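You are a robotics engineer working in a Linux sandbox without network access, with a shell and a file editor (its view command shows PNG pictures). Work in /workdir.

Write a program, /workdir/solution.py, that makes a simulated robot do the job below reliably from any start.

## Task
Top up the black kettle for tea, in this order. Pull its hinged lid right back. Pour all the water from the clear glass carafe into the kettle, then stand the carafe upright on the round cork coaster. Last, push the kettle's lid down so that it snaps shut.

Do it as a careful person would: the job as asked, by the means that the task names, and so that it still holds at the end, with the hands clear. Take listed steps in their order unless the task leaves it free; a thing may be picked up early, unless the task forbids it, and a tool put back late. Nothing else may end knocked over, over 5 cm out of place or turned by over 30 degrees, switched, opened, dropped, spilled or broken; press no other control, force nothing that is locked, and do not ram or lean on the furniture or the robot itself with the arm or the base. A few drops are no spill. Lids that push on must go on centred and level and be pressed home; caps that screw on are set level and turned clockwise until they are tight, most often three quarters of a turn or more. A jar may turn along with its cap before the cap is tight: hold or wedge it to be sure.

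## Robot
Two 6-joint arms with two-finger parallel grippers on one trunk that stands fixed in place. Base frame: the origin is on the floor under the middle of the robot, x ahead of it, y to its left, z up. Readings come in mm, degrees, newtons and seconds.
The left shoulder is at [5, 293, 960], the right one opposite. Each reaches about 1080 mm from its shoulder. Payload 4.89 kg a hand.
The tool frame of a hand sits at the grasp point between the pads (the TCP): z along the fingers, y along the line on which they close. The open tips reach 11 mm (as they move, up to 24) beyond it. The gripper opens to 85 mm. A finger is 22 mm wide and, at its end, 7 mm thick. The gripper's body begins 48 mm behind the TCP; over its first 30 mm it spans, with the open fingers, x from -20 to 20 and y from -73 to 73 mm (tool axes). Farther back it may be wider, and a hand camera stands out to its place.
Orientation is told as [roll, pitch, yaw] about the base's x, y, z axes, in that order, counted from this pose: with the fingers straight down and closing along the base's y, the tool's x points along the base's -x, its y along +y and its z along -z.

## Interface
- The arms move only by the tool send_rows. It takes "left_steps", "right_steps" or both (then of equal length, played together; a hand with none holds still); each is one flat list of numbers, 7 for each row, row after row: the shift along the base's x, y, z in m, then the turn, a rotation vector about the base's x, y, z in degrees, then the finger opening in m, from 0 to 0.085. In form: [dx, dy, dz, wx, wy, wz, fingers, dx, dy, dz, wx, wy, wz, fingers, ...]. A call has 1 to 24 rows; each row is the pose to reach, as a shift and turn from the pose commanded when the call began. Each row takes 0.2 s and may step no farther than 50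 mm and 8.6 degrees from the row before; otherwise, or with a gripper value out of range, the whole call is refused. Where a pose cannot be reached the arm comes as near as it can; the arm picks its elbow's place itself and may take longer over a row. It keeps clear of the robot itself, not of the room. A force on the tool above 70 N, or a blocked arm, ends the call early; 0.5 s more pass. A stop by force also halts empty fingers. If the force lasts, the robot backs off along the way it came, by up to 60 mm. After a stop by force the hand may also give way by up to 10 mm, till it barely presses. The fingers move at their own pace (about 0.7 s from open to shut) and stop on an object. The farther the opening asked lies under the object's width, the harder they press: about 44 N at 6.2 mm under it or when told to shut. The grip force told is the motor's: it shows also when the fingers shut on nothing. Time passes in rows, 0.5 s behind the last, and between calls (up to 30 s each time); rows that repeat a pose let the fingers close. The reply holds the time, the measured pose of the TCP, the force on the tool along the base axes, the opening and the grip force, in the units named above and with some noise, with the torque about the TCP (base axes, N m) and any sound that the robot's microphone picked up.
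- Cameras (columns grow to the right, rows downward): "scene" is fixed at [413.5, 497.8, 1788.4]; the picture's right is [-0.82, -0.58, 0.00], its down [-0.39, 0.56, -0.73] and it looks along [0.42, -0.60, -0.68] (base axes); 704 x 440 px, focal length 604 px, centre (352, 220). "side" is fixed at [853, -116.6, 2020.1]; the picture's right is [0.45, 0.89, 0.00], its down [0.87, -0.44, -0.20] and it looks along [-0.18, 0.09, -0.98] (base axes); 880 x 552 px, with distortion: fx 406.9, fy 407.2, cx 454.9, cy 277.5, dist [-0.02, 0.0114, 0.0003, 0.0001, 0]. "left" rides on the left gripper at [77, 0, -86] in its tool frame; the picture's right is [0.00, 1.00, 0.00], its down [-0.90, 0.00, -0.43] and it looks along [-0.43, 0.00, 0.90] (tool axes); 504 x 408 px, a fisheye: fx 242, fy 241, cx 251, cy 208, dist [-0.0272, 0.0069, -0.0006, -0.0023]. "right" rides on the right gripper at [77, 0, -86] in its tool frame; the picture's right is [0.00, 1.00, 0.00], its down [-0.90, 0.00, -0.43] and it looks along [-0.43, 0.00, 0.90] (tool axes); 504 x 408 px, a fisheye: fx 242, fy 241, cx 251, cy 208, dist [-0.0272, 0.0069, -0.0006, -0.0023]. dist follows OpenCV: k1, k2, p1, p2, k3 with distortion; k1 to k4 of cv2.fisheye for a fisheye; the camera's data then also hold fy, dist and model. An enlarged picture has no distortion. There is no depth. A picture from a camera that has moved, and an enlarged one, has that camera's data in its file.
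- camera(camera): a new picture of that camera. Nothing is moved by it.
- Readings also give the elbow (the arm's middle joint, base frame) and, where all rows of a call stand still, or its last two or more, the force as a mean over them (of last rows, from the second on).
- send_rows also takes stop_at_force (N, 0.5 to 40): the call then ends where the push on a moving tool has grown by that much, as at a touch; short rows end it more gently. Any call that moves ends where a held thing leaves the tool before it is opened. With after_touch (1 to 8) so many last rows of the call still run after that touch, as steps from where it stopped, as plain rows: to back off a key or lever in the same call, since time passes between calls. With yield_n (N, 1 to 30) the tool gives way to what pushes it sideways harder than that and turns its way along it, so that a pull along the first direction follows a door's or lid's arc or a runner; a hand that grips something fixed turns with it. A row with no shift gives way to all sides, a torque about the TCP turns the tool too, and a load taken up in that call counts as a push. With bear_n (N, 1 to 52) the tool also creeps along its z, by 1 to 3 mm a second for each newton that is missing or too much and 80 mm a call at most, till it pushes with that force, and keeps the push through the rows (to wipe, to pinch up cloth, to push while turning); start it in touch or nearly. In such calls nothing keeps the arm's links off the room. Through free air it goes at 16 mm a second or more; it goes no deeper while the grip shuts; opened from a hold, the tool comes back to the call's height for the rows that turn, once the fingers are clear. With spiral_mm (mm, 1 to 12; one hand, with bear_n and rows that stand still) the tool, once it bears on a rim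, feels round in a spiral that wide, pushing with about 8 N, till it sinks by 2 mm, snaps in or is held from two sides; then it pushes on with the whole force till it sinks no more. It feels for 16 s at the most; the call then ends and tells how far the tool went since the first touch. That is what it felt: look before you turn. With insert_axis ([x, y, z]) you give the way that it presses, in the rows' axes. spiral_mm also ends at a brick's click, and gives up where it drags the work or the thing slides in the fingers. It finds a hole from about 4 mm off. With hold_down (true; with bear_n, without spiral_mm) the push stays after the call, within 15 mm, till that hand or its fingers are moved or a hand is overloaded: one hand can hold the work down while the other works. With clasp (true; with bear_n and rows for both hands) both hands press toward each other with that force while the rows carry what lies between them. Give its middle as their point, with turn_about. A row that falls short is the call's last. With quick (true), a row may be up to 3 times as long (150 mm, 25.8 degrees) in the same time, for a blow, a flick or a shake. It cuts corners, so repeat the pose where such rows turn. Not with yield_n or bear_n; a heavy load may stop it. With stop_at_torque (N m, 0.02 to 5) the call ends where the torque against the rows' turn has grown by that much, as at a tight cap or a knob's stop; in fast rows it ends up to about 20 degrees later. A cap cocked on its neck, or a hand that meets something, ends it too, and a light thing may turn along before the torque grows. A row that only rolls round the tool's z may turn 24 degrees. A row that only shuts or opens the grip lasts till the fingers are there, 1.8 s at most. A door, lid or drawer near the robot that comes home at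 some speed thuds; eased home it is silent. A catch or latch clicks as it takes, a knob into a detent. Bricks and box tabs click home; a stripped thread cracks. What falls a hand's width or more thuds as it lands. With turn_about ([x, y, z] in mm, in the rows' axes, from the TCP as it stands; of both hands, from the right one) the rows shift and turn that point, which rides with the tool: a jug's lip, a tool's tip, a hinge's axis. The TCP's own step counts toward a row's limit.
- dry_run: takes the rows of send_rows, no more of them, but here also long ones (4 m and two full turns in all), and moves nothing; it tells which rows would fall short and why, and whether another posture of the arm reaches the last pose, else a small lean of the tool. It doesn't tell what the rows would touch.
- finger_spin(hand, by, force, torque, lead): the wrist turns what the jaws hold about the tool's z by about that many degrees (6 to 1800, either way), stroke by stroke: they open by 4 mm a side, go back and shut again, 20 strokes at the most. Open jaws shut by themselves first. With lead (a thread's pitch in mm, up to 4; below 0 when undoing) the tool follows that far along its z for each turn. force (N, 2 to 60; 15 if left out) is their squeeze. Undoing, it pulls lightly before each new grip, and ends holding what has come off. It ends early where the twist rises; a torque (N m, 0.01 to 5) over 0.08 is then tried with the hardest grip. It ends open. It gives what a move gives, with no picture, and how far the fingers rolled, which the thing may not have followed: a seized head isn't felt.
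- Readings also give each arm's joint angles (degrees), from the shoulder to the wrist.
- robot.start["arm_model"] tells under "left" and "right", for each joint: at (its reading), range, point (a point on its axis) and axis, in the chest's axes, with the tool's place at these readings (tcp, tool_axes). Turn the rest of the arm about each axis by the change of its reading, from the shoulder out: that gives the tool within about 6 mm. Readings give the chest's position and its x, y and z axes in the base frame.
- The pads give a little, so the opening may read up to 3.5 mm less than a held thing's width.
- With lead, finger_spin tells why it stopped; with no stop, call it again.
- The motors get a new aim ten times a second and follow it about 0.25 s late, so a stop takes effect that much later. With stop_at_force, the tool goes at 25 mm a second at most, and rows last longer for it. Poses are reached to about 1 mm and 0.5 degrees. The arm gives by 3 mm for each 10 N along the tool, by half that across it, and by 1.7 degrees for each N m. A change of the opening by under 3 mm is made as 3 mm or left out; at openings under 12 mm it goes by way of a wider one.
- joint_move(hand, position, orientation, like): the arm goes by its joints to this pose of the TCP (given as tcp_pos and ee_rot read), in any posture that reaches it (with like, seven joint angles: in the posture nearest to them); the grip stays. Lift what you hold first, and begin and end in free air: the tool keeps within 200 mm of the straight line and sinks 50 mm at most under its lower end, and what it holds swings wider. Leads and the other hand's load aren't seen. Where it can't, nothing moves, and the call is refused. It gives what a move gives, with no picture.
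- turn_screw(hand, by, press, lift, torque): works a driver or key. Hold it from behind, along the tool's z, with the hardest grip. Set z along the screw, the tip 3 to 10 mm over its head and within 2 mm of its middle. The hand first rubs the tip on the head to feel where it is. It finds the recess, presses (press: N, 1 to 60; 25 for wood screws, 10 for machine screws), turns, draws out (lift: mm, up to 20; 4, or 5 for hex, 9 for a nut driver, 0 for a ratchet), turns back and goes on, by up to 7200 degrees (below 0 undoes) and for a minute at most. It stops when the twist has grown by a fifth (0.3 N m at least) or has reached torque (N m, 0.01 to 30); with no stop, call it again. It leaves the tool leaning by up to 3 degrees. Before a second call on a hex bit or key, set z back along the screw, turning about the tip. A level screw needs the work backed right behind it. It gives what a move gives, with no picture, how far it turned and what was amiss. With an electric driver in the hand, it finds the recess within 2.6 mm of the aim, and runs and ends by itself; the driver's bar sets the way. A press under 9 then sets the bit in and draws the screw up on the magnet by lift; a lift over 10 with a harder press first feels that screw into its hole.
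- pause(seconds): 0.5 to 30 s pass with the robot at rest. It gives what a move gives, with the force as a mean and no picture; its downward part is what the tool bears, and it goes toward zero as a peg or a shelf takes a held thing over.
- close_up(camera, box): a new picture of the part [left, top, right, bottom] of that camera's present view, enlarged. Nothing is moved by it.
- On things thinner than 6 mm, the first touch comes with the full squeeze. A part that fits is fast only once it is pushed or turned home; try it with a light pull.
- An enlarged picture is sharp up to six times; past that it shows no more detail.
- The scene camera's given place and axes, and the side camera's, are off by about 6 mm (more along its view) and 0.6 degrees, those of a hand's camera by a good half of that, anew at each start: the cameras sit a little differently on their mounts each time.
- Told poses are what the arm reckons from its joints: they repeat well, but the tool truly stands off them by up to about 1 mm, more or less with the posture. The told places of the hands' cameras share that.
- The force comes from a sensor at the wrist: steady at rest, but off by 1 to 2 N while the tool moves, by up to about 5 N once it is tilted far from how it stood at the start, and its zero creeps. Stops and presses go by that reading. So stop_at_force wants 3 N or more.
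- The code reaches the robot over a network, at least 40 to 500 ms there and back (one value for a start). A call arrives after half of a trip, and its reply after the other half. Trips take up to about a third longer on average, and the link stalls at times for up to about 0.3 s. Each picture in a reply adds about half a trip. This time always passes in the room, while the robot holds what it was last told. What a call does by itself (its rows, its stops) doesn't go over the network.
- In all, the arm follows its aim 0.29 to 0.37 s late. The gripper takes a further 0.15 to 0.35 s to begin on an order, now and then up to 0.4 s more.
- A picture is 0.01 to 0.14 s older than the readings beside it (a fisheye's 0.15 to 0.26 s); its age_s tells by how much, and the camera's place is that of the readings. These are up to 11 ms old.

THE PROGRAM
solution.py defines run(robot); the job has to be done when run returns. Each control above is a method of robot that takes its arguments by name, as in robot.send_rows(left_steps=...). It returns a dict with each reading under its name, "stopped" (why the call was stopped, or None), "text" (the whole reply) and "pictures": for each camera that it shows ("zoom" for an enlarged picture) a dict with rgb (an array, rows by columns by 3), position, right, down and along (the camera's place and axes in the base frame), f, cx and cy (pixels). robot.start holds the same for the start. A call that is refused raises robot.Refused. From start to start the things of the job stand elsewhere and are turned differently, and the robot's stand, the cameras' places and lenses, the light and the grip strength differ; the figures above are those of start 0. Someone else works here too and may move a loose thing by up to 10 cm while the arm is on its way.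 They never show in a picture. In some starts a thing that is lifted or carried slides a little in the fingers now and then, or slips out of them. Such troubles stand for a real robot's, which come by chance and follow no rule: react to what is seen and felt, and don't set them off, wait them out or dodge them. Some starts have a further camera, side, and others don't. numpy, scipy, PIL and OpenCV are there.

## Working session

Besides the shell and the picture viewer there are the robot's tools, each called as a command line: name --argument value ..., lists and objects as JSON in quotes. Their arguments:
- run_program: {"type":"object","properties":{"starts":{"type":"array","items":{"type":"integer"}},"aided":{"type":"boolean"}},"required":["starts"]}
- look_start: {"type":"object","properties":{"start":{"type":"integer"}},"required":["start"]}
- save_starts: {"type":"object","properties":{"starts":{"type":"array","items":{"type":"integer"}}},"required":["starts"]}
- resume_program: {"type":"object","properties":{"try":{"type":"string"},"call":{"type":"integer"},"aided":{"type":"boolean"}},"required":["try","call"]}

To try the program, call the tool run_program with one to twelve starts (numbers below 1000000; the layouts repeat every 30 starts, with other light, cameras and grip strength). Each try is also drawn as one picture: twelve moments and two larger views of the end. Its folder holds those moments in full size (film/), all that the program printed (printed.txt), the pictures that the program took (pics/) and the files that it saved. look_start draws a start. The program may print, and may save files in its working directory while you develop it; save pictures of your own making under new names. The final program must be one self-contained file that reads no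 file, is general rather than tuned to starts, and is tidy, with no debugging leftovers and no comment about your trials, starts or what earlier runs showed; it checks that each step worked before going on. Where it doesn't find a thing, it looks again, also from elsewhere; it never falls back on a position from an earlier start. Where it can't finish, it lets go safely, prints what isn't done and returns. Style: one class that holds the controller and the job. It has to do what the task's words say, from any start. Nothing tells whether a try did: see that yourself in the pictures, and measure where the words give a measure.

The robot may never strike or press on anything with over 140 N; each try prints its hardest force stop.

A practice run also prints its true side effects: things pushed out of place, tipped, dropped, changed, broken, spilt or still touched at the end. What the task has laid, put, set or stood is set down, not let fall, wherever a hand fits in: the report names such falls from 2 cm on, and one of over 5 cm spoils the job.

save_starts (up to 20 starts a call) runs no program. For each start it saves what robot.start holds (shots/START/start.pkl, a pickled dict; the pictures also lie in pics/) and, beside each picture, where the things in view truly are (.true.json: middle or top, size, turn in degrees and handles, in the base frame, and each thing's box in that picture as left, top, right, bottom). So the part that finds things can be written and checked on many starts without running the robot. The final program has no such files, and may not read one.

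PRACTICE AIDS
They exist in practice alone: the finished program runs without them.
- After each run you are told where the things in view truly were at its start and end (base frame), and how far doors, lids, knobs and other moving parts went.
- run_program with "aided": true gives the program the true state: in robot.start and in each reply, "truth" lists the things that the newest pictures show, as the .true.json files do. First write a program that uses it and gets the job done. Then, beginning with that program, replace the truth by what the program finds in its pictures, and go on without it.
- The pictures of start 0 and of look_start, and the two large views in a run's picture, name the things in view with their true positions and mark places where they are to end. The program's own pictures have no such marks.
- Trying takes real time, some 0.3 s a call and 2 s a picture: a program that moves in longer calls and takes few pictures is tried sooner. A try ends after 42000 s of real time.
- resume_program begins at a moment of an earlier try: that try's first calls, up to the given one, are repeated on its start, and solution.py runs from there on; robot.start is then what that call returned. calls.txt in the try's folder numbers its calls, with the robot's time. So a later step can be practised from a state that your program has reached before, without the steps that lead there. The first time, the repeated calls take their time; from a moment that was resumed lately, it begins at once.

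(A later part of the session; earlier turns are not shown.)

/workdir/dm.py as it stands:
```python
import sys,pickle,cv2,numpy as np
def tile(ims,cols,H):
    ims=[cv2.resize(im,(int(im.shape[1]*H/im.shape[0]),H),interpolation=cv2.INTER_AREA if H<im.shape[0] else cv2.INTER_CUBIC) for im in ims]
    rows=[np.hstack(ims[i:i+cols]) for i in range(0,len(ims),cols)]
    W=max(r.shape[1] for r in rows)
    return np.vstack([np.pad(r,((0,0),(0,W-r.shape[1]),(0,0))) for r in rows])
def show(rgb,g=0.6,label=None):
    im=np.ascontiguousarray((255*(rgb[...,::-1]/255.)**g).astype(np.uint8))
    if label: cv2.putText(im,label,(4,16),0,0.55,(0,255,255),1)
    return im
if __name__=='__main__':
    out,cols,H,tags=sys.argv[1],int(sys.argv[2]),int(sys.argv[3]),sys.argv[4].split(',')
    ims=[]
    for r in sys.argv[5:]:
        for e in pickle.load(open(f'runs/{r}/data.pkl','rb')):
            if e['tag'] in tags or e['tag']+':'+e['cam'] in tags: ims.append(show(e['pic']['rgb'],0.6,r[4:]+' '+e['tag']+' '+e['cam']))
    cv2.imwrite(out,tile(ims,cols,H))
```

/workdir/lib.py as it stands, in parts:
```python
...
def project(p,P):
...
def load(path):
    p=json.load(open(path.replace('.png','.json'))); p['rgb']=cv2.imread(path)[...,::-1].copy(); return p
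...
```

run_program --starts '[1,2,4,5,6,7,9,10]' --aided true

```text
start 1: the program ran to its end; ended at 173 s after 98 calls; force stops 0; side effects: none; picture: runs/010_start1/film.png
truly, at the start (base frame, mm): kettle lid middle [901.0, 85.0, 1060.0], turned to -0.0 degrees (shut 0.0, open 82.0); carafe middle [1062.0, -166.0, 970.0], turned -68.0 degrees; kettle middle [900.0, 57.0, 959.0], turned -90.0 degrees; coaster middle [609.0, -224.0, 848.0], turned 97.0 degrees
truly, at the end (base frame, mm): kettle lid middle [902.0, 83.0, 1060.0], turned to -0.0 degrees (shut 0.0, open 82.0); carafe middle [608.0, -224.0, 976.0], turned -50.0 degrees; kettle middle [901.0, 55.0, 959.0], turned -90.0 degrees; coaster middle [609.0, -224.0, 848.0], turned 97.0 degrees
truly, parts that move: kettle lid turns from 0 (shut) to 82 (open) degrees: -0 at the start, -0 to 82 on the way, -0 at the end; kettle switch turns from 0 (shut) to 14 (open) degrees: 0 at the start, 0 to 0 on the way, 0 at the end; kitchen scale tare button slides from 0 (shut) to 2 (open) mm: -0 at the start, -0 to -0 on the way, -0 at the end; top sink counter drawer slides from 0 (shut) to 485 (open) mm: 0 at the start, 0 to 0 on the way, 0 at the end; tap spout turns from 0 (shut) to 60 (open) degrees: 0 at the start, 0 to 0 on the way, 0 at the end
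hold (60, 60, 1, array([133.,  49.,  50.]))
held 24.0 push 30.0 -90.0
pop 10.5 [-1.3, -1.2, -1.5] [   1.  -32. -101.] 0
open 81.7 [1.3, -1.0, 0.0] [   1.  -33. -101.]
grip [72. -0.  3.] 0 w 56.0 F 0.3
lift [71. -1.  4.] 0 w 55.5 F 9.4
carried [71. -1.  4.] 0 w 55.5 F 9.3
72 [71. -0.  3.] 71 w 55.5 F 9.0
96 [71.  1.  4.] 96 w 55.5 F 6.7
120 [71.  0.  3.] 120 w 55.5 F 5.1
back [72. -1.  4.] 0 w 55.5 F 5.4
hover [72. -1.  4.] 1 w 55.5 F 4.5
final [ -1.   0. 128.]
heard 166.8 click
depth [-0.5  1.1 -1.7] [1.5, 0.5, 18.3] -0.0

start 2: the program ran to its end; ended at 165 s after 98 calls; force stops 0; side effects: none; picture: runs/010_start2/film.png
truly, at the start (base frame, mm): kettle lid middle [851.0, 135.0, 1060.0], turned to -0.0 degrees (shut 0.0, open 82.0); carafe middle [915.0, -124.0, 970.0], turned -8.0 degrees; kettle middle [850.0, 107.0, 959.0], turned -90.0 degrees; coaster middle [573.0, -178.0, 848.0], turned 174.0 degrees
truly, at the end (base frame, mm): kettle lid middle [850.0, 134.0, 1060.0], turned to -0.0 degrees (shut 0.0, open 82.0); carafe middle [576.0, -176.0, 976.0], turned 7.0 degrees; kettle middle [850.0, 106.0, 959.0], turned -90.0 degrees; coaster middle [573.0, -178.0, 848.0], turned 174.0 degrees
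truly, parts that move: kettle lid turns from 0 (shut) to 82 (open) degrees: -0 at the start, -0 to 82 on the way, -0 at the end; kettle switch turns from 0 (shut) to 14 (open) degrees: 0 at the start, 0 to 0 on the way, 0 at the end; kitchen scale tare button slides from 0 (shut) to 2 (open) mm: -0 at the start, -0 to -0 on the way, -0 at the end; top sink counter drawer slides from 0 (shut) to 485 (open) mm: 0 at the start, 0 to 0 on the way, 0 at the end; tap spout turns from 0 (shut) to 60 (open) degrees: 0 at the start, 0 to 0 on the way, 0 at the end
hold (60, 60, 1, array([69., 49., 50.]))
held 24.5 push 20.52 -90.0
pop 10.9 [-3.6, 0.8, 0.4] [   0.  -31. -101.] 0
open 82.0 [-1.2, 4.5, -1.2] [   1.  -32. -101.]
grip [71. -1.  3.] 0 w 56.5 F -0.1
lift [73. -1.  4.] 0 w 55.2 F 8.2
carried [73. -1. -0.] 2 w 54.8 F 7.6
72 [72. -4. -1.] 70 w 55.5 F 7.5
96 [72. -3. -1.] 95 w 55.5 F 6.5
120 [72. -2. -1.] 118 w 55.5 F 4.8
back [74. -2. -0.] 2 w 55.2 F 4.5
hover [73. -1. -2.] 2 w 55.2 F 4.2
final [  3.   2. 128.]
heard 159.4 click
depth [-0.8  1.1 -0.8] [-1.1, 3.2, 3.7] -0.0

start 4: the program ran to its end; ended at 166 s after 98 calls; force stops 0; side effects: none; picture: runs/010_start4/film.png
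truly, at the start (base frame, mm): kettle lid middle [851.0, 85.0, 1060.0], turned to -0.0 degrees (shut 0.0, open 82.0); carafe middle [836.0, -248.0, 970.0], turned 77.0 degrees; kettle middle [850.0, 57.0, 959.0], turned -90.0 degrees; coaster middle [757.0, -100.0, 848.0], turned -111.0 degrees
truly, at the end (base frame, mm): kettle lid middle [850.0, 84.0, 1060.0], turned to -0.0 degrees (shut 0.0, open 82.0); carafe middle [760.0, -96.0, 976.0], turned 96.0 degrees; kettle middle [849.0, 56.0, 959.0], turned -90.0 degrees; coaster middle [757.0, -100.0, 848.0], turned -111.0 degrees
truly, parts that move: kettle lid turns from 0 (shut) to 82 (open) degrees: -0 at the start, -0 to 82 on the way, -0 at the end; kettle switch turns from 0 (shut) to 14 (open) degrees: 0 at the start, 0 to 0 on the way, 0 at the end; kitchen scale tare button slides from 0 (shut) to 2 (open) mm: -0 at the start, -0 to -0 on the way, -0 at the end; top sink counter drawer slides from 0 (shut) to 485 (open) mm: 0 at the start, 0 to 0 on the way, 0 at the end; tap spout turns from 0 (shut) to 60 (open) degrees: 0 at the start, 0 to 0 on the way, 0 at the end
hold (60, 60, 1, array([102.,  49.,  50.]))
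held 24.0 push 27.89 -90.0
pop 10.3 [-0.4, -1.0, 2.9] [   0.  -31. -101.] 0
open 82.0 [0.3, 1.4, 4.9] [   1.  -32. -101.]
grip [71.  0.  3.] 0 w 55.9 F 0.2
lift [72. -0.  3.] 0 w 55.6 F 9.5
carried [72. -1.  3.] 0 w 54.7 F 7.4
72 [73. -1.  3.] 71 w 55.3 F 8.2
96 [73. -1.  2.] 95 w 55.3 F 6.2
120 [73. -1.  3.] 119 w 55.3 F 3.8
back [73. -1.  3.] 1 w 55.3 F 3.8
hover [72.  0.  0.] 2 w 54.7 F 3.8
final [  3.   4. 128.]
heard 159.5 click
depth [-0.8  1.5 -0.8] [-0.3, 1.8, 7.6] -0.0

start 5: the program ran to its end; ended at 180 s after 98 calls; force stops 0; side effects: none; picture: runs/010_start5/film.png
truly, at the start (base frame, mm): kettle lid middle [951.0, 185.0, 1060.0], turned to -0.0 degrees (shut 0.0, open 82.0); carafe middle [1014.0, -46.0, 970.0], turned 174.0 degrees; kettle middle [950.0, 157.0, 959.0], turned -90.0 degrees; coaster middle [761.0, -104.0, 848.0], turned 88.0 degrees
truly, at the end (base frame, mm): kettle lid middle [951.0, 183.0, 1060.0], turned to -0.0 degrees (shut 0.0, open 82.0); carafe middle [765.0, -104.0, 976.0], turned -172.0 degrees; kettle middle [951.0, 155.0, 959.0], turned -89.0 degrees; coaster middle [761.0, -104.0, 848.0], turned 88.0 degrees
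truly, parts that move: kettle lid turns from 0 (shut) to 82 (open) degrees: -0 at the start, -0 to 82 on the way, -0 at the end; kettle switch turns from 0 (shut) to 14 (open) degrees: 0 at the start, 0 to 0 on the way, 0 at the end; kitchen scale tare button slides from 0 (shut) to 2 (open) mm: -0 at the start, -0 to -0 on the way, -0 at the end; top sink counter drawer slides from 0 (shut) to 485 (open) mm: 0 at the start, 0 to 0 on the way, 0 at the end
hold (45, 40, 1, array([61., 52., 47.]))
held 25.2 push 27.62 -89.0
pop 9.7 [-6.2, -4.9, -6.1] [   0.  -30. -101.] 0
open 82.0 [-4.0, -3.2, -4.9] [  -1.  -32. -101.]
grip [72. -0.  3.] 0 w 55.6 F -0.7
lift [72. -0.  3.] 0 w 55.2 F 9.3
carried [72. -0.  3.] 0 w 55.2 F 9.3
72 [72. -0.  3.] 71 w 55.2 F 9.2
96 [72. -1.  5.] 97 w 55.2 F 7.4
120 [72. -0.  5.] 119 w 55.2 F 5.0
back [72. -1.  5.] 2 w 55.2 F 4.8
hover [72. -0.  5.] 2 w 55.2 F 5.4
final [  4.   0. 128.]
heard 173.4 click
depth [-0.7  1.5 -1.5] [-2.6, -1.8, 17.7] -0.0

start 6: the program ran to its end; ended at 177 s after 98 calls; force stops 0; side effects: none; picture: runs/010_start6/film.png
truly, at the start (base frame, mm): kettle lid middle [951.0, 135.0, 1060.0], turned to -0.0 degrees (shut 0.0, open 82.0); carafe middle [1034.0, -204.0, 970.0], turned 125.0 degrees; kettle middle [950.0, 107.0, 959.0], turned -90.0 degrees; coaster middle [741.0, -158.0, 848.0], turned -122.0 degrees
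truly, at the end (base frame, mm): kettle lid middle [950.0, 133.0, 1060.0], turned to -0.0 degrees (shut 0.0, open 82.0); carafe middle [743.0, -155.0, 976.0], turned 138.0 degrees; kettle middle [949.0, 105.0, 959.0], turned -90.0 degrees; coaster middle [741.0, -158.0, 848.0], turned -122.0 degrees
truly, parts that move: kettle lid turns from 0 (shut) to 82 (open) degrees: -0 at the start, -0 to 82 on the way, -0 at the end; kettle switch turns from 0 (shut) to 14 (open) degrees: 0 at the start, 0 to 0 on the way, 0 at the end; kitchen scale tare button slides from 0 (shut) to 2 (open) mm: -0 at the start, -0 to -0 on the way, -0 at the end; top sink counter drawer slides from 0 (shut) to 485 (open) mm: 0 at the start, 0 to 0 on the way, 0 at the end; tap spout turns from 0 (shut) to 60 (open) degrees: 0 at the start, 0 to 0 on the way, 0 at the end
hold (45, 40, 1, array([146.,  52.,  47.]))
held 25.1 push 29.77 -90.0
pop 10.4 [3.9, 0.5, 0.2] [  -1.  -32. -101.] 1
open 82.0 [1.3, 1.5, 1.9] [  -1.  -33. -101.]
grip [71.  0.  3.] 0 w 55.5 F -0.5
lift [71.  1.  3.] 0 w 55.5 F 9.6
carried [71.  1.  2.] 0 w 55.5 F 6.5
72 [73.  1.  2.] 71 w 55.5 F 7.0
96 [73.  1.  2.] 97 w 55.5 F 4.2
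120 [73.  1.  3.] 120 w 55.5 F 3.1
back [71.  0.  2.] 0 w 55.5 F 2.4
hover [72.  0.  1.] 1 w 54.9 F 3.2
final [  2.   3. 128.]
heard 169.9 click
depth [-0.9  2.  -1.5] [4.7, 2.2, 19.7] -0.0

start 7: the program ran to its end; ended at 168 s after 99 calls; force stops 0; side effects: none; picture: runs/010_start7/film.png
truly, at the start (base frame, mm): kettle lid middle [901.0, 85.0, 1060.0], turned to -0.0 degrees (shut 0.0, open 82.0); carafe middle [1055.0, -263.0, 970.0], turned 65.0 degrees; kettle middle [900.0, 57.0, 959.0], turned -90.0 degrees; coaster middle [623.0, -284.0, 848.0], turned 49.0 degrees
truly, at the end (base frame, mm): kettle lid middle [900.0, 82.0, 1060.0], turned to -0.0 degrees (shut 0.0, open 82.0); carafe middle [623.0, -284.0, 976.0], turned 85.0 degrees; kettle middle [900.0, 54.0, 959.0], turned -89.0 degrees; coaster middle [623.0, -284.0, 848.0], turned 49.0 degrees
truly, parts that move: kettle lid turns from 0 (shut) to 82 (open) degrees: -0 at the start, -0 to 82 on the way, -0 at the end; kettle switch turns from 0 (shut) to 14 (open) degrees: 0 at the start, 0 to 0 on the way, 0 at the end; kitchen scale tare button slides from 0 (shut) to 2 (open) mm: -0 at the start, -0 to -0 on the way, -0 at the end; top sink counter drawer slides from 0 (shut) to 485 (open) mm: 0 at the start, 0 to 0 on the way, 0 at the end; tap spout turns from 0 (shut) to 60 (open) degrees: 0 at the start, 0 to 0 on the way, 0 at the end; tap lever turns from 0 (shut) to 40 (open) degrees: 0 at the start, 0 to 0 on the way, 0 at the end
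hold (60, 60, 1, array([194.,  49.,  50.]))
held 24.2 push 31.75 -90.0
pop 10.0 [2.9, 4.2, 0.6] [   0.  -32. -101.] 0
open 82.0 [0.6, 4.7, 3.6] [   0.  -33. -101.]
grip [71. -0.  3.] 0 w 56.2 F -0.7
lift [71. -1.  3.] 0 w 55.8 F 8.7
carried [73. -1.  1.] 2 w 55.0 F 8.8
72 [71. -1.  2.] 71 w 55.0 F 8.5
96 [71. -0.  1.] 97 w 55.0 F 7.0
120 [72.  1.  2.] 120 w 55.0 F 4.0
back [72. -1. -7.] 0 w 55.0 F 4.7
hover [72. -1. -6.] 1 w 55.0 F 4.2
final [  0.   0. 128.]
heard 162.1 click
depth [-0.6  1.4 -0.6] [4.4, 4.4, 20.4] -0.0

start 9: the program ran to its end; ended at 169 s after 98 calls; force stops 0; side effects: none; picture: runs/010_start9/film.png
truly, at the start (base frame, mm): kettle lid middle [901.0, 85.0, 1060.0], turned to -0.0 degrees (shut 0.0, open 82.0); carafe middle [1000.0, -159.0, 970.0], turned 18.0 degrees; kettle middle [900.0, 57.0, 959.0], turned -90.0 degrees; coaster middle [700.0, -268.0, 848.0], turned 24.0 degrees
truly, at the end (base frame, mm): kettle lid middle [901.0, 83.0, 1060.0], turned to -0.0 degrees (shut 0.0, open 82.0); carafe middle [700.0, -266.0, 976.0], turned 31.0 degrees; kettle middle [901.0, 55.0, 959.0], turned -89.0 degrees; coaster middle [700.0, -268.0, 848.0], turned 24.0 degrees
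truly, parts that move: kettle lid turns from 0 (shut) to 82 (open) degrees: -0 at the start, -0 to 82 on the way, -0 at the end; kettle switch turns from 0 (shut) to 14 (open) degrees: 0 at the start, 0 to 0 on the way, 0 at the end; kitchen scale tare button slides from 0 (shut) to 2 (open) mm: -0 at the start, -0 to -0 on the way, -0 at the end; top sink counter drawer slides from 0 (shut) to 485 (open) mm: 0 at the start, 0 to 0 on the way, 0 at the end; tap spout turns from 0 (shut) to 60 (open) degrees: 0 at the start, 0 to 0 on the way, 0 at the end
hold (60, 60, 1, array([87., 49., 50.]))
held 24.1 push 29.84 -90.0
pop 10.6 [2.1, -0.2, 1.4] [   0.  -32. -101.] 0
open 81.9 [3.1, 1.8, 4.0] [   0.  -33. -101.]
grip [71. -0.  2.] 0 w 56.4 F 0.2
lift [72.  0.  3.] 0 w 55.6 F 9.3
carried [72. -1.  2.] 0 w 55.6 F 8.3
72 [72.  0.  2.] 71 w 56.0 F 8.9
96 [72. -0.  3.] 97 w 56.0 F 7.4
120 [71.  0.  1.] 119 w 55.6 F 5.8
back [72.  0.  1.] 0 w 55.6 F 5.2
hover [72. -1.  1.] 1 w 55.6 F 5.5
final [  0.   2. 128.]
heard 162.7 click
depth [-1.   1.3 -1.3] [5.2, 2.1, 19.4] -0.0

start 10: the program ran to its end; ended at 170 s after 98 calls; force stops 0; side effects: none; picture: runs/010_start10/film.png
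truly, at the start (base frame, mm): kettle lid middle [901.0, 85.0, 1060.0], turned to -0.0 degrees (shut 0.0, open 82.0); carafe middle [983.0, -182.0, 970.0], turned 99.0 degrees; kettle middle [900.0, 57.0, 959.0], turned -90.0 degrees; coaster middle [657.0, -244.0, 848.0], turned -66.0 degrees
truly, at the end (base frame, mm): kettle lid middle [900.0, 83.0, 1060.0], turned to -0.0 degrees (shut 0.0, open 82.0); carafe middle [658.0, -245.0, 976.0], turned 111.0 degrees; kettle middle [900.0, 55.0, 959.0], turned -90.0 degrees; coaster middle [657.0, -244.0, 848.0], turned -66.0 degrees
truly, parts that move: kettle lid turns from 0 (shut) to 82 (open) degrees: -0 at the start, -0 to 82 on the way, -0 at the end; kettle switch turns from 0 (shut) to 14 (open) degrees: 0 at the start, 0 to 0 on the way, 0 at the end; kitchen scale tare button slides from 0 (shut) to 2 (open) mm: -0 at the start, -0 to -0 on the way, -0 at the end; top sink counter drawer slides from 0 (shut) to 485 (open) mm: 0 at the start, 0 to 0 on the way, 0 at the end; tap spout turns from 0 (shut) to 60 (open) degrees: 0 at the start, 0 to 0 on the way, 0 at the end
hold (60, 60, 1, array([87., 49., 50.]))
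held 24.0 push 29.669999999999998 -90.0
pop 10.9 [-0.3, 0.2, -1.1] [   0.  -32. -101.] 0
open 82.0 [-1.1, 3.3, 4.1] [   0.  -33. -101.]
grip [71.  1.  3.] 0 w 56.0 F -0.1
lift [72. -1.  4.] 1 w 54.8 F 9.6
carried [72. -0.  4.] 0 w 54.8 F 9.7
72 [72.  0.  4.] 71 w 55.2 F 9.4
96 [72. -1.  4.] 96 w 55.2 F 7.3
120 [72. -1.  4.] 120 w 55.2 F 5.2
back [72. -0.  4.] 0 w 54.8 F 5.2
hover [72.  0.  4.] 0 w 54.8 F 5.0
final [  1.  -1. 128.]
heard 163.7 click
depth [-0.4  0.9 -2.2] [2.9, 3.7, 17.8] -0.0
```

```bash
cd /workdir && python3 dm.py view/a.png 5 380 'fingers:left,far kettle,kettleA,kettleB,prehold,kettleC,open,carafeA,carafeC,held0:left,prekettle,prepour,pour72,hover:left,stood,openC' 010_start5
```

```text
(no output)
```

View /workdir/view/a.png

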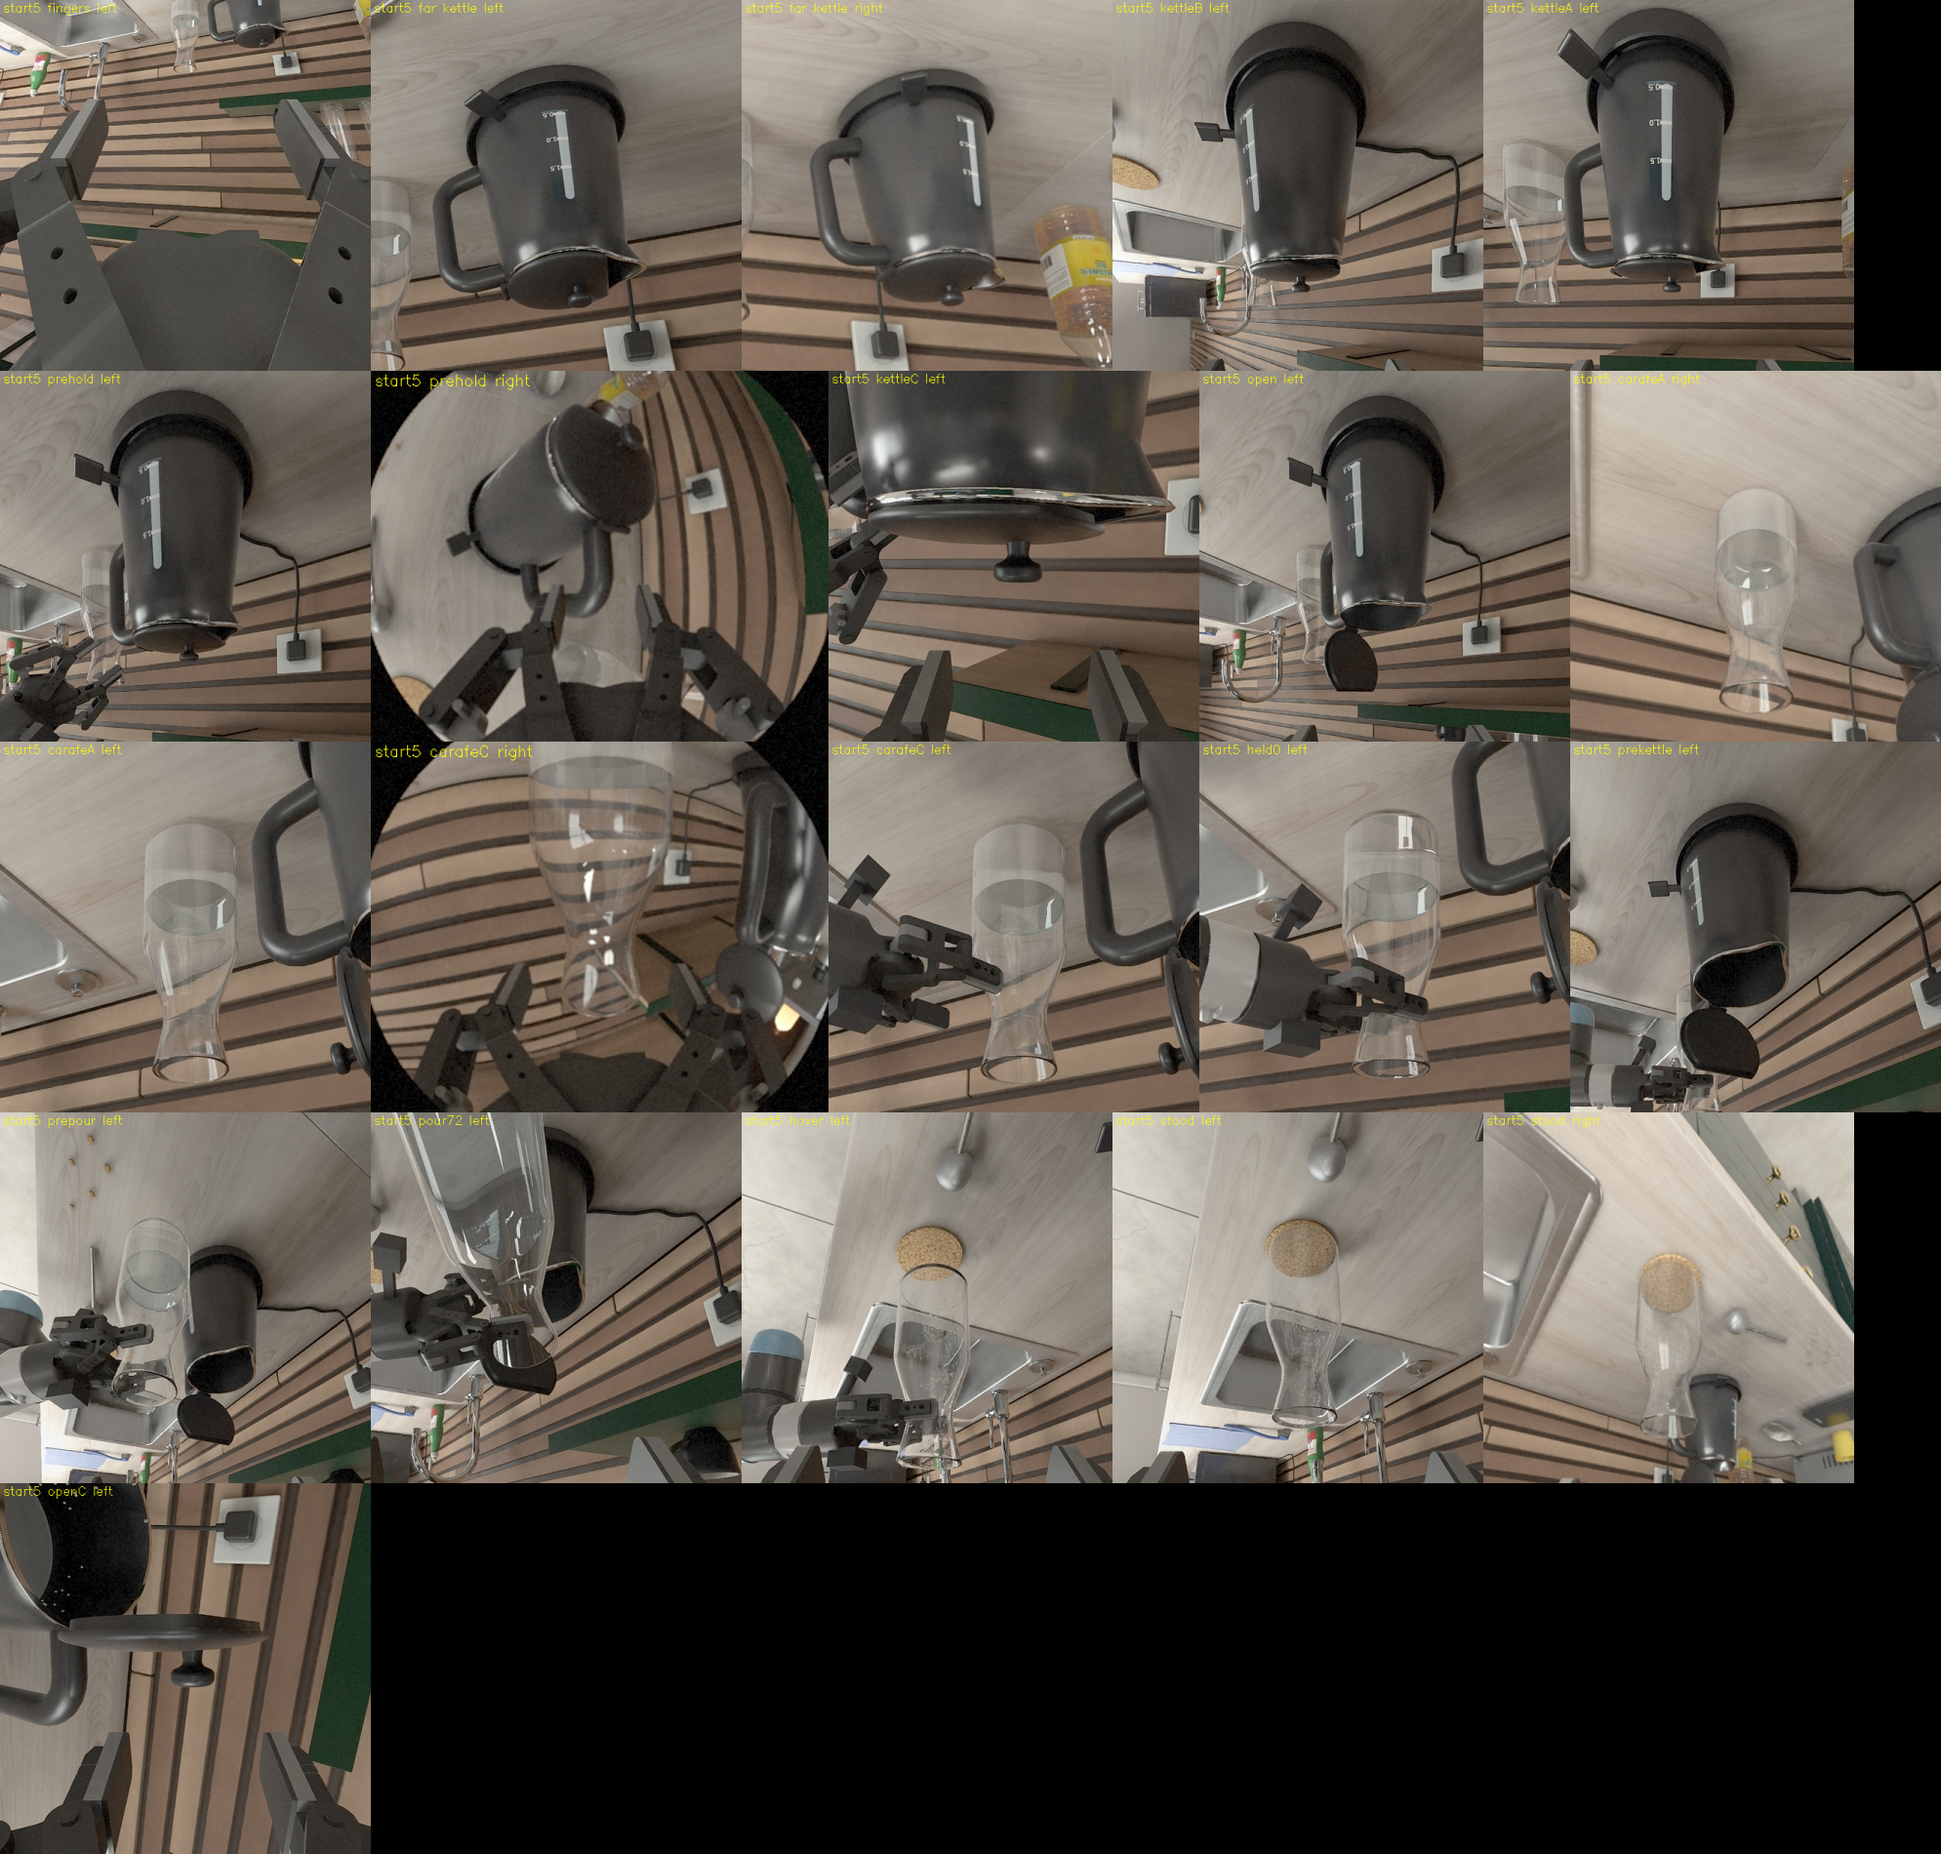

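```bash
cd /workdir && ls -l --time-style=full-iso runs/010_*/data.pkl | cut -c30-120; cat > dat.py <<'E'
import pickle,glob,numpy as np
RUNS=sorted(glob.glob('/workdir/runs/009_*')+glob.glob('/workdir/runs/010_*'))
_c={}
def data(r):
    if r not in _c: _c[r]=pickle.load(open(r+'/data.pkl','rb'))
    return _c[r]
def get(r,tag,cam):
    return [e for e in data(r) if e['tag']==tag and e['cam']==cam][-1]
E
python3 - <<'E'
from dat import *
from dm import *
from lib import *
ims=[]
for r in RUNS[:3]:
    e=get(r,'fingers','left');p=e['pic'];im=show(p['rgb'],0.45)
    im=cv2.resize(im,None,fx=4,fy=4,interpolation=cv2.INTER_CUBIC)
    o,R=e['tool']['left']
    for s in (-1,1):
        for y in (42.5,49.5):
            P=np.array([(x,s*y,z) for x,z in ((11,11),(-11,11),(-11,-26),(11,-26))])@R.T+o
            cv2.polylines(im,[((project(p,P)+.5)*4).astype(np.int32)],True,(0,255,0),1)
    ims.append(np.hstack([im[350:1250,100:750],im[350:1250,1300:1950]]))
    print({k:v for k,v in p.items() if k!='rgb'})
cv2.imwrite('view/a.png',tile(ims[:2],1,900))
E
```

```text
8746 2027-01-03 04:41:20.934741116 +0000 runs/010_start1/data.pkl
8018 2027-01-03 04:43:41.570734800 +0000 runs/010_start10/data.pkl
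8539 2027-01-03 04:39:19.766746558 +0000 runs/010_start2/data.pkl
7476 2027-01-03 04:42:22.494738351 +0000 runs/010_start4/data.pkl
6675 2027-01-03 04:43:56.222734142 +0000 runs/010_start5/data.pkl
6963 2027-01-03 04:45:26.678730080 +0000 runs/010_start6/data.pkl
8073 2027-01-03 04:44:49.490731750 +0000 runs/010_start7/data.pkl
7943 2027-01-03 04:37:38.390751110 +0000 runs/010_start9/data.pkl
{'position': array([ 349.2,  200. , 1380. ]), 'right': array([ 3.422e-01,  9.396e-01, -2.000e-04]), 'down': array([ 0.3911, -0.1423,  0.9093]), 'along': array([ 0.8544, -0.3113, -0.4162]), 'f': 325.2, 'cx': 251.8, 'cy': 76.4, 'age_s': 0.204}
{'position': array([ 348.8,  200. , 1380.7]), 'right': array([3.377e-01, 9.413e-01, 5.000e-04]), 'down': array([ 0.3904, -0.1405,  0.9099]), 'along': array([ 0.8564, -0.3071, -0.415 ]), 'f': 325.2, 'cx': 251.8, 'cy': 76.4, 'age_s': 0.201}
{'position': array([ 348.8,  200. , 1379.9]), 'right': array([ 0.3425,  0.9395, -0.0028]), 'down': array([ 0.3872, -0.1384,  0.9115]), 'along': array([ 0.856 , -0.3134, -0.4111]), 'f': 325.2, 'cx': 251.8, 'cy': 76.4, 'age_s': 0.206}
```

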